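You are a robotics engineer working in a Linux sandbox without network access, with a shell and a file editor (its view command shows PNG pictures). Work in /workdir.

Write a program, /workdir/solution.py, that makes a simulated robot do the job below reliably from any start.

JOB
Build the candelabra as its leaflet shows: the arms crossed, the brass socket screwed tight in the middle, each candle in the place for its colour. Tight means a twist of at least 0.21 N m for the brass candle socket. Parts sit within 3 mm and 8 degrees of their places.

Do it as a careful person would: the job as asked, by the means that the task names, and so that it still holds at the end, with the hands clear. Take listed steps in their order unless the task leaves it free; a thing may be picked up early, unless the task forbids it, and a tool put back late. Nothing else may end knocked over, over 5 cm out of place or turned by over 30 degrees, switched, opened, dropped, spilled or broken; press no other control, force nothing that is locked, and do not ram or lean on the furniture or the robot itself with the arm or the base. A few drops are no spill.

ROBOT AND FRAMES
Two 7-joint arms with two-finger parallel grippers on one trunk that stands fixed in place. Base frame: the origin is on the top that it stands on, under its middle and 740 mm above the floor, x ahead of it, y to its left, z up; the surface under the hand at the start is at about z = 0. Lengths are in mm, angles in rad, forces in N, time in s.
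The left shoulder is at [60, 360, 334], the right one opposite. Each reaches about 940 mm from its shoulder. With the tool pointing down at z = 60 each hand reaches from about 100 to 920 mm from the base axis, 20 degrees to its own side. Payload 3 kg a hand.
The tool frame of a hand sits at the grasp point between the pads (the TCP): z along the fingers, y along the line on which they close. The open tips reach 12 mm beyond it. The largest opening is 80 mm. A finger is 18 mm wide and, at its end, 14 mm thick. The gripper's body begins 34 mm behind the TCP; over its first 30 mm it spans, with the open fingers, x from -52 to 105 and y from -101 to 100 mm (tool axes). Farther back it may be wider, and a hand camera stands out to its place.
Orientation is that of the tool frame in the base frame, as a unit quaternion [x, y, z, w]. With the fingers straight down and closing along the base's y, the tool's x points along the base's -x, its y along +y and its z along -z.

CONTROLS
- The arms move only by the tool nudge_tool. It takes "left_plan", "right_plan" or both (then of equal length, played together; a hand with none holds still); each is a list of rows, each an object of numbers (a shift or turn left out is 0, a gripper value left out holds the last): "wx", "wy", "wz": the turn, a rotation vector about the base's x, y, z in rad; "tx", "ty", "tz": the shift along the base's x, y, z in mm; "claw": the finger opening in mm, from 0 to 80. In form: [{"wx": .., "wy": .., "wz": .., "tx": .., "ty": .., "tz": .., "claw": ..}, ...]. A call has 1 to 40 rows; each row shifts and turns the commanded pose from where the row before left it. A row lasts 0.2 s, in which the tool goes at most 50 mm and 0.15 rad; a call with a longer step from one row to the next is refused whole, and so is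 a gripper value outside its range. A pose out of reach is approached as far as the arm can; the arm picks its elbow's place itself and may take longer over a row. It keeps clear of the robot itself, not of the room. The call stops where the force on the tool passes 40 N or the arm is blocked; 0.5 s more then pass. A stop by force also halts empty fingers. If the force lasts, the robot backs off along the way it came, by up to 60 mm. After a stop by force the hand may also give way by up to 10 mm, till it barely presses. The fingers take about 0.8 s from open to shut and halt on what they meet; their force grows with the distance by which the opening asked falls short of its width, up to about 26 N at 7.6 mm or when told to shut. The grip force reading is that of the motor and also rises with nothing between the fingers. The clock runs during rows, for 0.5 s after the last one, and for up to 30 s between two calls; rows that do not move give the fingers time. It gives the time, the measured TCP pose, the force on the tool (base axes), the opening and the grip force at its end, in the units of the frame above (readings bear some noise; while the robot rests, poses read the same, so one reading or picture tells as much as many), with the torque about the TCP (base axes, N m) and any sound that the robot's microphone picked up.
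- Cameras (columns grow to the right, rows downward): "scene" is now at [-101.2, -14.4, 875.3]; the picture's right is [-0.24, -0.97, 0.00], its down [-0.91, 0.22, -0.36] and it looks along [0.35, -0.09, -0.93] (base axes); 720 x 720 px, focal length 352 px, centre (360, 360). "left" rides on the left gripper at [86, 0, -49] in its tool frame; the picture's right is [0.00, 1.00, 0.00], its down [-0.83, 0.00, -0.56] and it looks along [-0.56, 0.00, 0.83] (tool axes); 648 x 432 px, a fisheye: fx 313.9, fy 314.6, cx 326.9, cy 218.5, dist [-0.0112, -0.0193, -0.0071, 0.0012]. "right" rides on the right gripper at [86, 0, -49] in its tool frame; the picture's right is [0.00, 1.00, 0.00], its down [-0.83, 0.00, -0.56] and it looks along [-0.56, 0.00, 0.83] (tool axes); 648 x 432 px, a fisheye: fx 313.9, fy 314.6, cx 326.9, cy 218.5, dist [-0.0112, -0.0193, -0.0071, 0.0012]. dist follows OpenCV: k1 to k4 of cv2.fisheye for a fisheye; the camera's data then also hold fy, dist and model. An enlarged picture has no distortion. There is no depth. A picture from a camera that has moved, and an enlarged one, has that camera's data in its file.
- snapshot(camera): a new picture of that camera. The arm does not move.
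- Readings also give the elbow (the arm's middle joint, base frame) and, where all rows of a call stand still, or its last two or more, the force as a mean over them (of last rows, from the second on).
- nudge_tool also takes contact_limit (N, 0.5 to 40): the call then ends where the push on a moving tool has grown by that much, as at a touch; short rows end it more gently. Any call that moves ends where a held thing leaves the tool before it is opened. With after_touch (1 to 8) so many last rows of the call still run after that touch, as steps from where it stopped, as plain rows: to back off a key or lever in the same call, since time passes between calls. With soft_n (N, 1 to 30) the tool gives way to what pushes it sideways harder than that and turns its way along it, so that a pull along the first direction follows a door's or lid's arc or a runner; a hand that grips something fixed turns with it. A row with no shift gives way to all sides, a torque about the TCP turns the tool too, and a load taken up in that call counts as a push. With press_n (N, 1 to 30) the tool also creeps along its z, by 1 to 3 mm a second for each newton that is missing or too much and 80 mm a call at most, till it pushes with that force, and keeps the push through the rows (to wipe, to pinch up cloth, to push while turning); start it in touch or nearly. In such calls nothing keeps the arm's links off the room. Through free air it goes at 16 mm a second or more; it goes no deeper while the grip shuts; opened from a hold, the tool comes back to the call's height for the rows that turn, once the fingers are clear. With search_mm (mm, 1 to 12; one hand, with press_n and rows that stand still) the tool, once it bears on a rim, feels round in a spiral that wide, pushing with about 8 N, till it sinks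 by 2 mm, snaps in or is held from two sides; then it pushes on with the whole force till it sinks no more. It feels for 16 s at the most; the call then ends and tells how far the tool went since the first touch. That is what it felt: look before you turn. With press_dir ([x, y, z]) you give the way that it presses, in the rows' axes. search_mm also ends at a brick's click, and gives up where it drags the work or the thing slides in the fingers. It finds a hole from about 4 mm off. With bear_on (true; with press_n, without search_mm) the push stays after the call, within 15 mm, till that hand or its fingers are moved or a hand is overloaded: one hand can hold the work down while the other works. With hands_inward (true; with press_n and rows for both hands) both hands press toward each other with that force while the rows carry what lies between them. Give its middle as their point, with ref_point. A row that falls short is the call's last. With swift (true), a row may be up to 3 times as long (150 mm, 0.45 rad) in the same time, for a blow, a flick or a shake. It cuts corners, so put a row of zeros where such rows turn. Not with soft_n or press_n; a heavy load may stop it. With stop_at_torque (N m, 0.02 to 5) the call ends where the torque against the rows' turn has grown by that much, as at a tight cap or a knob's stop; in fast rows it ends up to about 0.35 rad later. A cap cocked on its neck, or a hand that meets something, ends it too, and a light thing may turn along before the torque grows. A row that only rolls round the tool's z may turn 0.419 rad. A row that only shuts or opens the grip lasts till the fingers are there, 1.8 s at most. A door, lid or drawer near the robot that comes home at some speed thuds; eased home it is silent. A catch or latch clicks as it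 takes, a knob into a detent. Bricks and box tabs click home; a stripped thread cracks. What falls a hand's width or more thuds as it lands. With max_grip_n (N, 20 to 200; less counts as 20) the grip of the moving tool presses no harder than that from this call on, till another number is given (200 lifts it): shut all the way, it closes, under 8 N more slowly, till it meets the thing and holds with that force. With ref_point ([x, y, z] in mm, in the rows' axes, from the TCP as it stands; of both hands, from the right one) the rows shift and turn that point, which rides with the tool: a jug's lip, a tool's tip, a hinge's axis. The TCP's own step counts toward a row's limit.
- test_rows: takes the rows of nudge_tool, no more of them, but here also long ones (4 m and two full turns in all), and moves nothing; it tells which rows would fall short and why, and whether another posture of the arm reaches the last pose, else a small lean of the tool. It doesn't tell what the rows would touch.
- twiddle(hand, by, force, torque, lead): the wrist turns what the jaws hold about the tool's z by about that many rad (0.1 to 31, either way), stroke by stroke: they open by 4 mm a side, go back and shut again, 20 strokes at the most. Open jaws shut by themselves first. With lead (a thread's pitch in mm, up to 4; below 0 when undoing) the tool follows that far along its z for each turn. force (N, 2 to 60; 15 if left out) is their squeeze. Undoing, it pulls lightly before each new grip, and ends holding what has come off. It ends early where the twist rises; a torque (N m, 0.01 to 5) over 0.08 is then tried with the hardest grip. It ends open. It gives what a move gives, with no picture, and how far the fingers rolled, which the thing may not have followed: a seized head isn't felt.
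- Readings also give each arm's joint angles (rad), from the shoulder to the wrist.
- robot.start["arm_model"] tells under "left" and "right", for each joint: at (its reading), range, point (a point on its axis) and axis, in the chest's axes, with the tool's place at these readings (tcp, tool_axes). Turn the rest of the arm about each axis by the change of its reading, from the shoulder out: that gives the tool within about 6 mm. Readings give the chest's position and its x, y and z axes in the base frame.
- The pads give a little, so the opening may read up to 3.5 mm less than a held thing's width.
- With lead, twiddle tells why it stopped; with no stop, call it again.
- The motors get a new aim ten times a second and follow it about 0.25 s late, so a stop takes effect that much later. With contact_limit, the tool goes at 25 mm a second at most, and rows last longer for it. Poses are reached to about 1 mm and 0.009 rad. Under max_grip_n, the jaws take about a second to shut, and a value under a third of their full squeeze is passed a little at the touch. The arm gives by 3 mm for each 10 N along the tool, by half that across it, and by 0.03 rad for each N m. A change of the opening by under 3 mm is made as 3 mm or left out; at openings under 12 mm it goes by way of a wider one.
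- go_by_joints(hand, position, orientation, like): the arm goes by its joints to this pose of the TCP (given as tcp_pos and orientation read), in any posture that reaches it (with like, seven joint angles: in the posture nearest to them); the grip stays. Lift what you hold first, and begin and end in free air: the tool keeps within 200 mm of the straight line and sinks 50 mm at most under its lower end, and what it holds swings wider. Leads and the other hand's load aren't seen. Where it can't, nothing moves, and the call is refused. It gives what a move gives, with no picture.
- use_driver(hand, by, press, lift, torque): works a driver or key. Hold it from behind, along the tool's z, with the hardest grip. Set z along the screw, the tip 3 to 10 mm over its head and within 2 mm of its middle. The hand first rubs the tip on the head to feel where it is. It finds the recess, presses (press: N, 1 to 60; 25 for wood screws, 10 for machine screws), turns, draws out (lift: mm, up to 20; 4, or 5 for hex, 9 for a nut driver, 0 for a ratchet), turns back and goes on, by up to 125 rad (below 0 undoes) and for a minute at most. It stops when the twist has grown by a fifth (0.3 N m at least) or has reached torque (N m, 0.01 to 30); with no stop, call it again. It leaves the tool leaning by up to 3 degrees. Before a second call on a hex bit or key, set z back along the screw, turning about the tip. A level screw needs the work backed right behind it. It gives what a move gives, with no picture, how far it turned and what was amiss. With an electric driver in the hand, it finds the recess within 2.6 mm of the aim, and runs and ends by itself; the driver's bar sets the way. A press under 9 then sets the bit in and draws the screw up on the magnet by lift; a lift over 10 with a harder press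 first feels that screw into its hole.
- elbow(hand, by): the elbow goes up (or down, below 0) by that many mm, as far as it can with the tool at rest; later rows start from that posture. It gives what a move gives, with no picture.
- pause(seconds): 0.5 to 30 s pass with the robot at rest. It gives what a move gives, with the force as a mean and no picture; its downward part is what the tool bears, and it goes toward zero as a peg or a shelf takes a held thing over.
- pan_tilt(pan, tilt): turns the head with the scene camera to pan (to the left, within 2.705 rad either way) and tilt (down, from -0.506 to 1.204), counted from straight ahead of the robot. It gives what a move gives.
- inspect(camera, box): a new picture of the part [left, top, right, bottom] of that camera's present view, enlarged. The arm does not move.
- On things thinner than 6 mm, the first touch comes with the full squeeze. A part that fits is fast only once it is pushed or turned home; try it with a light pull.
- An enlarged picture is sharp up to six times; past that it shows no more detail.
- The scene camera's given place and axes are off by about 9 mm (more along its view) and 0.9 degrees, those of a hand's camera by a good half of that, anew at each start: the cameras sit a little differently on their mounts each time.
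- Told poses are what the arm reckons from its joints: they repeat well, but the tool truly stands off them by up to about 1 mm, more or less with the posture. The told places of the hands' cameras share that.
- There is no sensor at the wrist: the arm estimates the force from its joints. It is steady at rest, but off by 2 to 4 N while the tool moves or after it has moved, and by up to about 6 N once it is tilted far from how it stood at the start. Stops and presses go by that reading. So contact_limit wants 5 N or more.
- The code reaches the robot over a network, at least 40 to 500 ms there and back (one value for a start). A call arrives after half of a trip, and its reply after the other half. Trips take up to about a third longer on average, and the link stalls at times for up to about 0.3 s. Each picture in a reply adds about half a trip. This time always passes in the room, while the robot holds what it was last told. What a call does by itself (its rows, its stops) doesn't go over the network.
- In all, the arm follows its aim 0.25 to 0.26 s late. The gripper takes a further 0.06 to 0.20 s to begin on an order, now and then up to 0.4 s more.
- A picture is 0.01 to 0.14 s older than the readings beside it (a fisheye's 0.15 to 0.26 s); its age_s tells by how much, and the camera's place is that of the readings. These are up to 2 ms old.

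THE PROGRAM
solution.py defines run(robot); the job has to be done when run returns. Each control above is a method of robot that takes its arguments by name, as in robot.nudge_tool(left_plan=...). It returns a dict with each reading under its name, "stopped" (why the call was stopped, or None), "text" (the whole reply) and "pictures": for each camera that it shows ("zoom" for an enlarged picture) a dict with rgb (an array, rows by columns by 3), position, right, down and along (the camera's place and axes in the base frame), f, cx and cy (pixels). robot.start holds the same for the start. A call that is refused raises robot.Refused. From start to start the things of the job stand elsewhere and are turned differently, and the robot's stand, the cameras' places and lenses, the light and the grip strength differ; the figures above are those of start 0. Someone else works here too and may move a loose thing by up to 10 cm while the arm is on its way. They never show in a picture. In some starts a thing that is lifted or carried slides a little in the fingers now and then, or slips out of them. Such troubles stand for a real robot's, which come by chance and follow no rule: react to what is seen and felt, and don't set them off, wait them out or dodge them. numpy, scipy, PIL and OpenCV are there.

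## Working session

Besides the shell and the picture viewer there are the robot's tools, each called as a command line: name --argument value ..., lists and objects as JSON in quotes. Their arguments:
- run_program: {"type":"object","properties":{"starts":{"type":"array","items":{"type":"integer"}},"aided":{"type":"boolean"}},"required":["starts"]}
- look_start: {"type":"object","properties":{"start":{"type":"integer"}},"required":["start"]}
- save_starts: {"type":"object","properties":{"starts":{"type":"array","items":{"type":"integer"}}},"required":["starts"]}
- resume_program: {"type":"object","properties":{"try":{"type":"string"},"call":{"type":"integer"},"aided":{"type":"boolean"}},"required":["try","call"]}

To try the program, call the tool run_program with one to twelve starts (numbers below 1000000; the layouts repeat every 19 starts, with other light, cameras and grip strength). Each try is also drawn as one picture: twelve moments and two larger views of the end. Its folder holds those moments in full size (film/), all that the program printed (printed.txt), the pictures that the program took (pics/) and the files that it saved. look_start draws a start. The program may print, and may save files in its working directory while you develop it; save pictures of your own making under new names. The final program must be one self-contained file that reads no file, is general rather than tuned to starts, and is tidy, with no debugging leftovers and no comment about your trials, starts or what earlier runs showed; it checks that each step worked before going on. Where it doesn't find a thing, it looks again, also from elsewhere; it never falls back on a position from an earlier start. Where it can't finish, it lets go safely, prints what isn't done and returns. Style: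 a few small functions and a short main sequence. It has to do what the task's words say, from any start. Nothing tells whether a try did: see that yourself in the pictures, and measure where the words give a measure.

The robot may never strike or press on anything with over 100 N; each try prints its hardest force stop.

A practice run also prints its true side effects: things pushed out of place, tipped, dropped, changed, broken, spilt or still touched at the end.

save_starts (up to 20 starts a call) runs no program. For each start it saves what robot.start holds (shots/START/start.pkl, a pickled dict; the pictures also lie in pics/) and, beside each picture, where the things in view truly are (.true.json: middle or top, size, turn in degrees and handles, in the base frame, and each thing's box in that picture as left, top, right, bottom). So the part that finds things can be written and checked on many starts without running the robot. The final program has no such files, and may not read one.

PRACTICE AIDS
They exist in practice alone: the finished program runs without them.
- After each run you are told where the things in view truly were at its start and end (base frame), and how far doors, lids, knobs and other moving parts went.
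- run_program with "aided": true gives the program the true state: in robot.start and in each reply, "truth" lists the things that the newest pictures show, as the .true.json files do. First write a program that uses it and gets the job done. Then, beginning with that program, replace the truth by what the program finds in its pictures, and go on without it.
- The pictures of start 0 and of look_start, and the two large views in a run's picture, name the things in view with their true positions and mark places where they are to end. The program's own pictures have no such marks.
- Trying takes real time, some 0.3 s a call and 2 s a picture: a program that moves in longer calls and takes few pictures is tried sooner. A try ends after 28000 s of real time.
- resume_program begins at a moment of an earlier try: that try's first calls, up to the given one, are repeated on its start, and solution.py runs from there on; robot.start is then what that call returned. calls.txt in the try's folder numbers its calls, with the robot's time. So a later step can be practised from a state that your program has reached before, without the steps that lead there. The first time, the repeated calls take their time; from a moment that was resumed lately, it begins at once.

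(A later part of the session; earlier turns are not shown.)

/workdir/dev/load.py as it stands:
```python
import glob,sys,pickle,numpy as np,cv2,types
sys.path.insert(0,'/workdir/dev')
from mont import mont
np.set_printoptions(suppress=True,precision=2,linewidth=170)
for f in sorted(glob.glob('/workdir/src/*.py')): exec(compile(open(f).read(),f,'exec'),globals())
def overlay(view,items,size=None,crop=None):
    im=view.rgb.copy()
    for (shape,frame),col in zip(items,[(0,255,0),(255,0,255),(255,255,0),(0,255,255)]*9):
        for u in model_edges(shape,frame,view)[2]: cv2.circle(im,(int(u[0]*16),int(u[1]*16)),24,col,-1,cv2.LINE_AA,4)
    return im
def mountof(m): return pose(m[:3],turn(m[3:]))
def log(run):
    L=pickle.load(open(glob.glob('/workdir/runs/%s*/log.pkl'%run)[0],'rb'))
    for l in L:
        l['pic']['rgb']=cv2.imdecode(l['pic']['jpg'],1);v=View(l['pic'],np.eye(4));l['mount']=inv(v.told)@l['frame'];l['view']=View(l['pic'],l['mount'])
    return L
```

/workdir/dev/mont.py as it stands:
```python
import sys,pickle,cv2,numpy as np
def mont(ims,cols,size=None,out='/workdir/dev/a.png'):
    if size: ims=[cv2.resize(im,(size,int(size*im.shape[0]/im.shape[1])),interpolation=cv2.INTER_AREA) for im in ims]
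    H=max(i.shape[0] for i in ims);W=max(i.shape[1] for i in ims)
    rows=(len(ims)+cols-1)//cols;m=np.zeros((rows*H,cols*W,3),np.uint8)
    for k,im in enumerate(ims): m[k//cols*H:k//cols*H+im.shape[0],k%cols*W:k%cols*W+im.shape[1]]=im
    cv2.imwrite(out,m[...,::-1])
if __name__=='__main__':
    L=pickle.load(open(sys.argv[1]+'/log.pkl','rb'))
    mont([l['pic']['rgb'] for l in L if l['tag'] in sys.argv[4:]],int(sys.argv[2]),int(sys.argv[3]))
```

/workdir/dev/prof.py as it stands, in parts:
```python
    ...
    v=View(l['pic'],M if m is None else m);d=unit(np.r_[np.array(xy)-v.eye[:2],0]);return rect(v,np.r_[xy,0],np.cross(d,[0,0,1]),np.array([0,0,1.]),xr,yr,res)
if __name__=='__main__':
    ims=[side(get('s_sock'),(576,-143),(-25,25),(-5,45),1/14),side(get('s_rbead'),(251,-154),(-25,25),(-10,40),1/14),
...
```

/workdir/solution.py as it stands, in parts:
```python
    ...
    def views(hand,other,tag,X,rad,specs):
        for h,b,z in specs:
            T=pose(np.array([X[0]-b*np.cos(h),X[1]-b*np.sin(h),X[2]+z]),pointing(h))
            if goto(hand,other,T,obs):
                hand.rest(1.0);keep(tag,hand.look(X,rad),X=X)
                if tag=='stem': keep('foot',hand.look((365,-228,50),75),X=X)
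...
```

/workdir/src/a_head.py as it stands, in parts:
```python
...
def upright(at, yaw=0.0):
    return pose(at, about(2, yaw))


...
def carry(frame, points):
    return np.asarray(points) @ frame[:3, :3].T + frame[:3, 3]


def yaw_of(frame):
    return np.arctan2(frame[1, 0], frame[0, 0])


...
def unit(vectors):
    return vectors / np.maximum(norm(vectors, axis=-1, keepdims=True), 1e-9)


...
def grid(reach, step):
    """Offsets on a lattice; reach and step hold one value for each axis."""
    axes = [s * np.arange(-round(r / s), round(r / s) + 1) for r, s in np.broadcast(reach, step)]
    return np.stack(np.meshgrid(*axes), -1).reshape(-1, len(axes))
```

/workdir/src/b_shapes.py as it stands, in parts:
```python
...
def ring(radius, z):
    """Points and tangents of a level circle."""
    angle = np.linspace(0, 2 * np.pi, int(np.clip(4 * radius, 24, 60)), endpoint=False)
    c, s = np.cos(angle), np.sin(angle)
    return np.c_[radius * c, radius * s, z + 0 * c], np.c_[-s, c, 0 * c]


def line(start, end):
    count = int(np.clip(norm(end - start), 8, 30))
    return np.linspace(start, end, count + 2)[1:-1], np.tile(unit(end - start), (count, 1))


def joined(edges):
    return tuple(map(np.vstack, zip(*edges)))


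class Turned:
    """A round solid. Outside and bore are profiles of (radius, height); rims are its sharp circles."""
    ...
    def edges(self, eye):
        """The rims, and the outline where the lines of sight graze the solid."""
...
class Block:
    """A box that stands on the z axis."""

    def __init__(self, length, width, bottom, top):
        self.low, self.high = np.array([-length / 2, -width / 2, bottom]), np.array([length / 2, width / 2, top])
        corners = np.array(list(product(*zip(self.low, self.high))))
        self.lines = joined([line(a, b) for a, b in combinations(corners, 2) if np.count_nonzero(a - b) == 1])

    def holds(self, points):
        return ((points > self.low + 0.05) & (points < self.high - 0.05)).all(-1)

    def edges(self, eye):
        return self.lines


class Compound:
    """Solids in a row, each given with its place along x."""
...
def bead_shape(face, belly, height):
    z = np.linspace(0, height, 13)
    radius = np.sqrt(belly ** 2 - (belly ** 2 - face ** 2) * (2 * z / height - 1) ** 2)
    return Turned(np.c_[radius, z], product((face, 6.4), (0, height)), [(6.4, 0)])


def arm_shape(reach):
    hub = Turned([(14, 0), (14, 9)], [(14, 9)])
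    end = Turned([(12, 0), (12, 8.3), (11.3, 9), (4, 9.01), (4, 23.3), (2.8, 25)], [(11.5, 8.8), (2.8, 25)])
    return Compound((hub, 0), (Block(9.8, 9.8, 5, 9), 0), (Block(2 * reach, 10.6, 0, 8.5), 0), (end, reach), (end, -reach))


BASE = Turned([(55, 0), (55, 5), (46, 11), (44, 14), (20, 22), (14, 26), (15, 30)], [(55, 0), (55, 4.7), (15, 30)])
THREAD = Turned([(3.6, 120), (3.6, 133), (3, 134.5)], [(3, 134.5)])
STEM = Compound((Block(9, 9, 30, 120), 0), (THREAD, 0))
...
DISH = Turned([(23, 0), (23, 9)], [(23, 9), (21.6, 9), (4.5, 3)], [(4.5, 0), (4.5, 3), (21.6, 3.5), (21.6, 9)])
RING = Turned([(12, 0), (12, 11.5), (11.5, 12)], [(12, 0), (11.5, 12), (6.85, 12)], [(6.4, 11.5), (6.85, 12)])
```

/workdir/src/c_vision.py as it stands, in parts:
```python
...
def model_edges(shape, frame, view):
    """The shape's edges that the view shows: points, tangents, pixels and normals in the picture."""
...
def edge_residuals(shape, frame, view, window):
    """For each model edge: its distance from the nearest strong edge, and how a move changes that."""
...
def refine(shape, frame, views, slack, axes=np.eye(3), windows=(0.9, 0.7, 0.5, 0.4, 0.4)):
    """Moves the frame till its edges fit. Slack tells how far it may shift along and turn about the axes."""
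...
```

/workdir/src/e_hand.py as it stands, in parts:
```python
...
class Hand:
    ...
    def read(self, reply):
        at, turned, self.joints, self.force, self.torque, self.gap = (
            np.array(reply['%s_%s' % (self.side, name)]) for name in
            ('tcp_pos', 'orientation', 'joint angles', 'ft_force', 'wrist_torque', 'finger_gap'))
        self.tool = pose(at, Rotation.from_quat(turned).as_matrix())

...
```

View /workdir/dev/a.png

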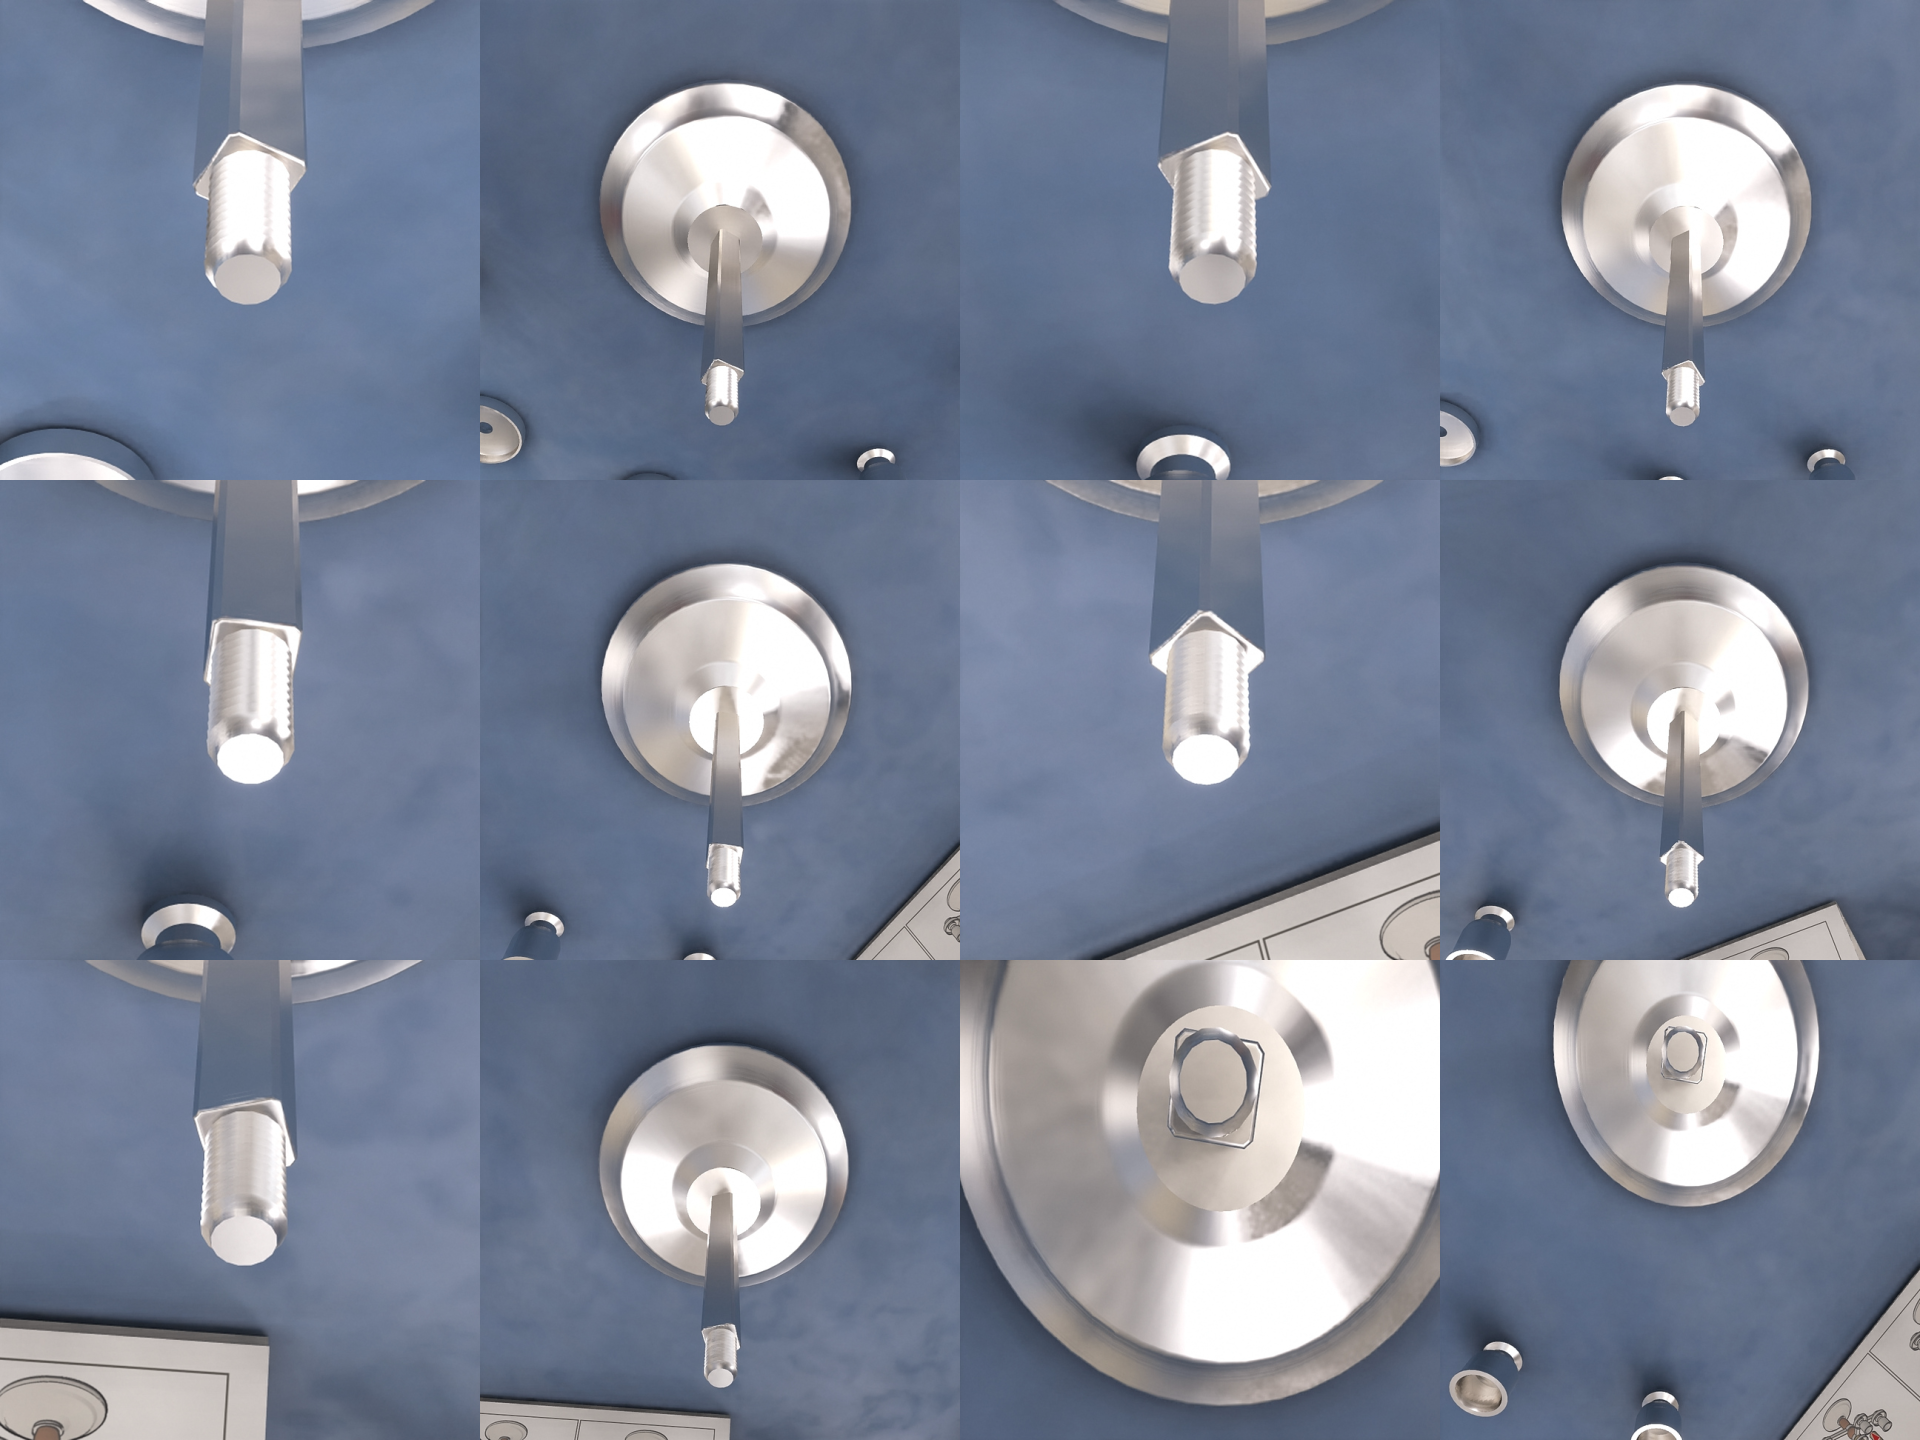

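View /workdir/runs/008_start0/film/11_135s.png

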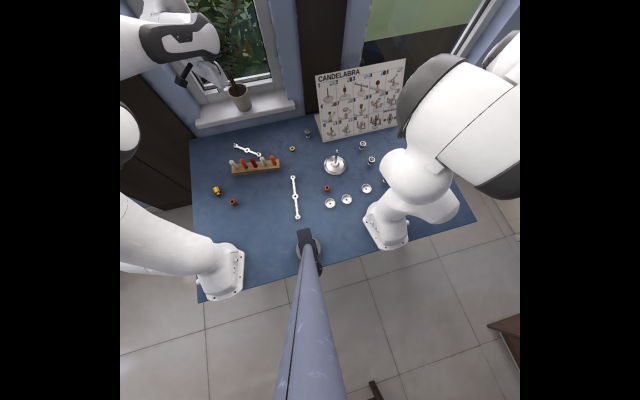

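```bash
cd /workdir; python3 - <<'E'
p='/workdir/src/b_shapes.py';s=open(p).read()
s=s.replace('''    """A box that stands on the z axis."""
''','''    """A box around the z axis. Only the edges of its top are looked for."""
''')
s=s.replace('''        corners = np.array(list(product(*zip(self.low, self.high))))
        self.lines = joined([line(a, b) for a, b in combinations(corners, 2) if np.count_nonzero(a - b) == 1])
''','''        corners = self.high * np.array([(1, 1, 1), (-1, 1, 1), (-1, -1, 1), (1, -1, 1)])
        self.lines = joined(map(line, corners, np.roll(corners, 1, 0)))
''')
s=s.replace("BASE = Turned([(55, 0), (55, 5), (46, 11), (44, 14), (20, 22), (14, 26), (15, 30)], [(55, 0), (55, 4.7), (15, 30)])","BASE = Turned([(55, 0), (55, 5), (46, 11), (44, 14), (20, 22), (14, 26), (15, 30)], [(55, 4.7), (44.5, 13.5), (15, 30)])")
s=s.replace("THREAD = Turned([(3.6, 120), (3.6, 133), (3, 134.5)], [(3, 134.5)])","THREAD = Turned([(3.9, 120), (3.9, 132.7), (3, 134.5)], [(3, 134.5)])")
s=s.replace("np.linspace(start, end, count + 2)[1:-1]","np.linspace(start, end, count + 4)[2:-2]")
open(p,'w').write(s)
E
cd dev; cat > dims.py <<'E'
from load import *
class Sub:
    def __init__(s,whole,f): s.holds=whole.holds;s.edges=f
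def outline(T,at=0):
    def f(eye):
        p,t=T.edges(eye-[at,0,0]);n=len(T.rims[0]);return p[n:]+[at,0,0],t[n:]
    return f
def rim(r,z,at=0): return lambda eye:(ring(r,z)[0]+[at,0,0],ring(r,z)[1])
def adjust(views,whole,frame,groups,name,yaw=False,ims=None):
    """groups: name->(edge function, kind, centre x); solves x,y,(yaw) and dr,dz for each group"""
    T,s=fit(whole,[frame],views[0],grid((3,3,0),.5),[3,3,.01,0,0,.03*yaw]);T,s=refine(whole,T,views,[3,3,.01,0,0,.03*yaw])
    print('==',name,T[:3,3],round(np.degrees(yaw_of(T)),2),round(s,2))
    for v in views:
        F,s=refine(whole,T,[v],[3,3,3,0,0,.03*yaw]);d=F[:3,3]-T[:3,3];ray=unit(T[:3,3]-v.eye);G,_=refine(whole,T,[v],[3,3,.001,0,0,.03*yaw]);h=unit(ray*[1,1,0]);e=G[:3,3]-T[:3,3]
        print('   view s %.2f range %.2f | z fixed: along %.2f across %.2f yaw %.3f'%(s,d@ray,e@h,np.cross(h,e)[2],yaw_of(G)-yaw_of(T)))
    A=[];b=[];gid=[]
    for k,(g,(f,kind,cx)) in enumerate(groups.items()):
        for v in views:
            sh=Sub(whole,f);P=model_edges(sh,T,v)[0]
            if not len(P): continue
            d,J=edge_residuals(sh,T,v,.7);loc=carry(inv(T),P)-[cx,0,0];loc[:,2]=0
            if kind=='sq': loc=np.where(abs(loc)>=abs(loc).max(1,keepdims=True)-1e-6,np.sign(loc),0)
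            if kind=='bar': loc[:,0]=0
            row=np.zeros((len(d),3+2*len(groups)));row[:,:2]=J[:,:2];row[:,2]=J[:,5]*yaw*.01;row[:,3+2*k]=(J[:,:3]*(unit(loc)@T[:3,:3].T)).sum(1);row[:,4+2*k]=J[:,2]*(kind!='out')
            A.append(row);b.append(d);gid+=[k]*len(d)
    A=np.vstack(A);b=np.concatenate(b);gid=np.array(gid);x=np.zeros(A.shape[1])
    for c in (.5,.3,.2,.15,.12,.12,.12):
        w=1/(1+((b+A@x)/c)**2)**2;x=-np.linalg.solve((A.T*w)@A+1e-2*np.eye(len(x)),A.T@(w*b))
    for k,g in enumerate(groups):
        m=gid==k;print('   %-12s dr %.2f dz %.2f  n %d good %.2f'%(g,x[3+2*k],x[4+2*k],m.sum(),(abs(b+A@x)[m]<.15).mean() if m.any() else 0))
    if ims is not None: ims+=[overlay(v,[(whole,T)]) for v in views[:4]]
    return T
def rims(*rs): return {str(r):(rim(*r),'rim',r[2] if len(r)>2 else 0) for r in rs}
if __name__=='__main__':
    L=log('008');V=lambda *t:[l['view'] for l in L if l['tag'] in t];ims=[];r=np.radians
    FOOT=Compound((BASE,0),(STEM,0))
    adjust(V('stem'),STEM,upright((365,-228,0),r(-72)),dict(**rims((3,134.5)),thread=(outline(THREAD),'out',0),sq=(Block(9,9,30,120).edges,'sq',0)),'stem',True,ims)
    adjust(V('foot'),FOOT,upright((365,-228,0),r(-72)),rims((55,4.7),(44.5,13.5),(15,30),(3,134.5)),'foot',True,ims)
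    adjust(V('pan'),DISH,upright((179,-148,0)),dict(**rims((23,9),(21.6,9),(4.5,3),(23,0)),out=(outline(DISH),'out',0)),'pan',ims=ims)
    B=bead_shape(10.2,16.5,26);adjust(V('rbead'),B,upright((251,-154,0)),dict(**rims((10.2,26),(6.4,26)),out=(outline(B),'out',0)),'rbead',ims=ims)
    adjust(V('collar'),RING,upright((514,-45,0)),dict(**rims((12,0),(11.5,12),(6.85,12)),out=(outline(RING),'out',0)),'collar',ims=ims)
    A=arm_shape(100);adjust(V('larm','end'),A,upright((254,0,0),r(-6)),dict(**rims((14,9),(14,0),(11.5,8.8,100),(2.8,25,100),(12,0,100)),pin=(outline(A.pieces[3][0],100),'out',100),hole=(A.pieces[1][0].edges,'sq',0),bar=(A.pieces[2][0].edges,'bar',0)),'larm',True,ims)
    mont(ims,6,330)
E
python3 dims.py
```

```text
== stem [ 364.98 -227.61   -0.  ] -72.07 0.5
   view s 0.75 range -2.12 | z fixed: along 0.21 across -0.10 yaw 0.000
   view s 0.71 range -1.16 | z fixed: along -0.19 across -0.01 yaw -0.002
   view s 0.76 range -1.85 | z fixed: along 0.12 across 0.15 yaw 0.005
   view s 0.78 range -2.01 | z fixed: along 0.37 across 0.25 yaw 0.002
   view s 0.68 range 0.74 | z fixed: along -0.05 across -0.12 yaw -0.003
   view s 0.82 range -0.41 | z fixed: along -0.15 across -0.02 yaw 0.008
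   view s 0.67 range -1.82 | z fixed: along -0.12 across -0.10 yaw -0.001
   view s 0.70 range 0.73 | z fixed: along -0.04 across 0.01 yaw 0.001
   view s 0.62 range 0.38 | z fixed: along -0.18 across -0.12 yaw -0.002
   (3, 134.5)   dr -0.01 dz -0.17  n 216 good 0.76
   thread       dr 0.08 dz -0.00  n 414 good 0.67
   sq           dr -0.09 dz -0.27  n 237 good 0.76
== foot [ 364.89 -227.63   -0.01] -71.65 0.43
   view s 0.46 range 0.52 | z fixed: along 0.08 across -0.24 yaw 0.009
   view s 0.44 range 1.00 | z fixed: along -0.16 across -0.05 yaw -0.006
   view s 0.46 range 0.55 | z fixed: along 0.01 across 0.09 yaw 0.005
   view s 0.43 range 0.61 | z fixed: along 0.35 across 0.18 yaw 0.001
   view s 0.51 range 0.85 | z fixed: along -0.07 across -0.21 yaw -0.006
   view s 0.59 range 0.91 | z fixed: along 0.03 across 0.12 yaw 0.011
   view s 0.44 range 0.84 | z fixed: along -0.12 across -0.06 yaw -0.003
   view s 0.58 range 0.75 | z fixed: along -0.15 across -0.05 yaw -0.002
   view s 0.42 range 1.72 | z fixed: along -0.10 across -0.14 yaw -0.008
   (55, 4.7)    dr -0.29 dz 1.19  n 520 good 0.38
   (44.5, 13.5) dr -0.26 dz 0.29  n 507 good 0.35
   (15, 30)     dr 0.01 dz -0.25  n 474 good 0.53
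   (3, 134.5)   dr -0.03 dz 0.00  n 216 good 0.71
== pan [ 178.95 -147.95    0.  ] 0.0 0.53
   view s 0.83 range 0.33 | z fixed: along 0.12 across -0.04 yaw 0.000
   view s 0.89 range -0.11 | z fixed: along -0.04 across 0.05 yaw 0.000
   view s 0.76 range 0.19 | z fixed: along 0.28 across -0.19 yaw 0.000
   (23, 9)      dr -0.08 dz 0.24  n 180 good 0.82
   (21.6, 9)    dr -0.03 dz 0.26  n 180 good 0.77
   (4.5, 3)     dr 0.04 dz 0.25  n 72 good 0.82
   (23, 0)      dr 0.03 dz 1.06  n 62 good 0.27
   out          dr -0.15 dz -0.00  n 96 good 0.46
== rbead [ 250.26 -153.46   -0.  ] 0.0 0.54
   view s 0.81 range 0.56 | z fixed: along 0.02 across -0.04 yaw 0.000
   view s 0.78 range 1.30 | z fixed: along 0.08 across -0.01 yaw 0.000
   view s 0.84 range 0.89 | z fixed: along 0.24 across -0.08 yaw 0.000
   view s 0.81 range 1.14 | z fixed: along -0.15 across -0.02 yaw 0.000
   (10.2, 26)   dr -0.08 dz 0.14  n 160 good 0.76
   (6.4, 26)    dr -0.07 dz 0.09  n 100 good 0.96
   out          dr -0.09 dz -0.00  n 96 good 0.82
== collar [513.78 -45.19   0.  ] 0.0 0.37
   view s 0.74 range 0.84 | z fixed: along 0.32 across 0.07 yaw 0.000
   view s 0.92 range 0.01 | z fixed: along -0.04 across 0.01 yaw 0.000
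   view s 0.91 range 0.61 | z fixed: along 0.47 across 0.01 yaw 0.000
   view s 0.82 range 1.00 | z fixed: along 0.28 across -0.42 yaw 0.000
   (12, 0)      dr -0.13 dz 0.45  n 82 good 0.70
   (11.5, 12)   dr -0.06 dz 0.36  n 184 good 0.70
   (6.85, 12)   dr -0.04 dz 0.41  n 108 good 0.73
   out          dr -0.11 dz -0.00  n 140 good 0.55
== larm [253.28   0.28   0.  ] -6.55 0.49
   view s 0.75 range 0.43 | z fixed: along 0.27 across -0.02 yaw 0.001
   view s 0.70 range -0.09 | z fixed: along 0.15 across 0.10 yaw -0.004
   view s 0.69 range 0.53 | z fixed: along 0.04 across 0.04 yaw -0.005
   view s 0.69 range 0.17 | z fixed: along 0.06 across 0.07 yaw -0.006
   view s 0.68 range -0.66 | z fixed: along 0.18 across -0.00 yaw 0.001
   view s 0.56 range -1.10 | z fixed: along -0.19 across -0.40 yaw -0.006
   view s 0.61 range 1.12 | z fixed: along -0.31 across -0.38 yaw -0.004
   view s 0.67 range 0.58 | z fixed: along 0.50 across -0.47 yaw -0.007
   (14, 9)      dr -0.04 dz 0.20  n 224 good 0.76
   (14, 0)      dr -0.01 dz 0.35  n 56 good 0.54
   (11.5, 8.8, 100) dr 0.04 dz 0.01  n 171 good 0.54
   (2.8, 25, 100) dr -0.02 dz 0.22  n 96 good 0.81
   (12, 0, 100) dr -0.09 dz 0.11  n 68 good 0.49
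   pin          dr -0.04 dz -0.00  n 173 good 0.64
   hole         dr -0.06 dz 0.21  n 144 good 0.90
   bar          dr 0.00 dz 0.02  n 122 good 0.44
```

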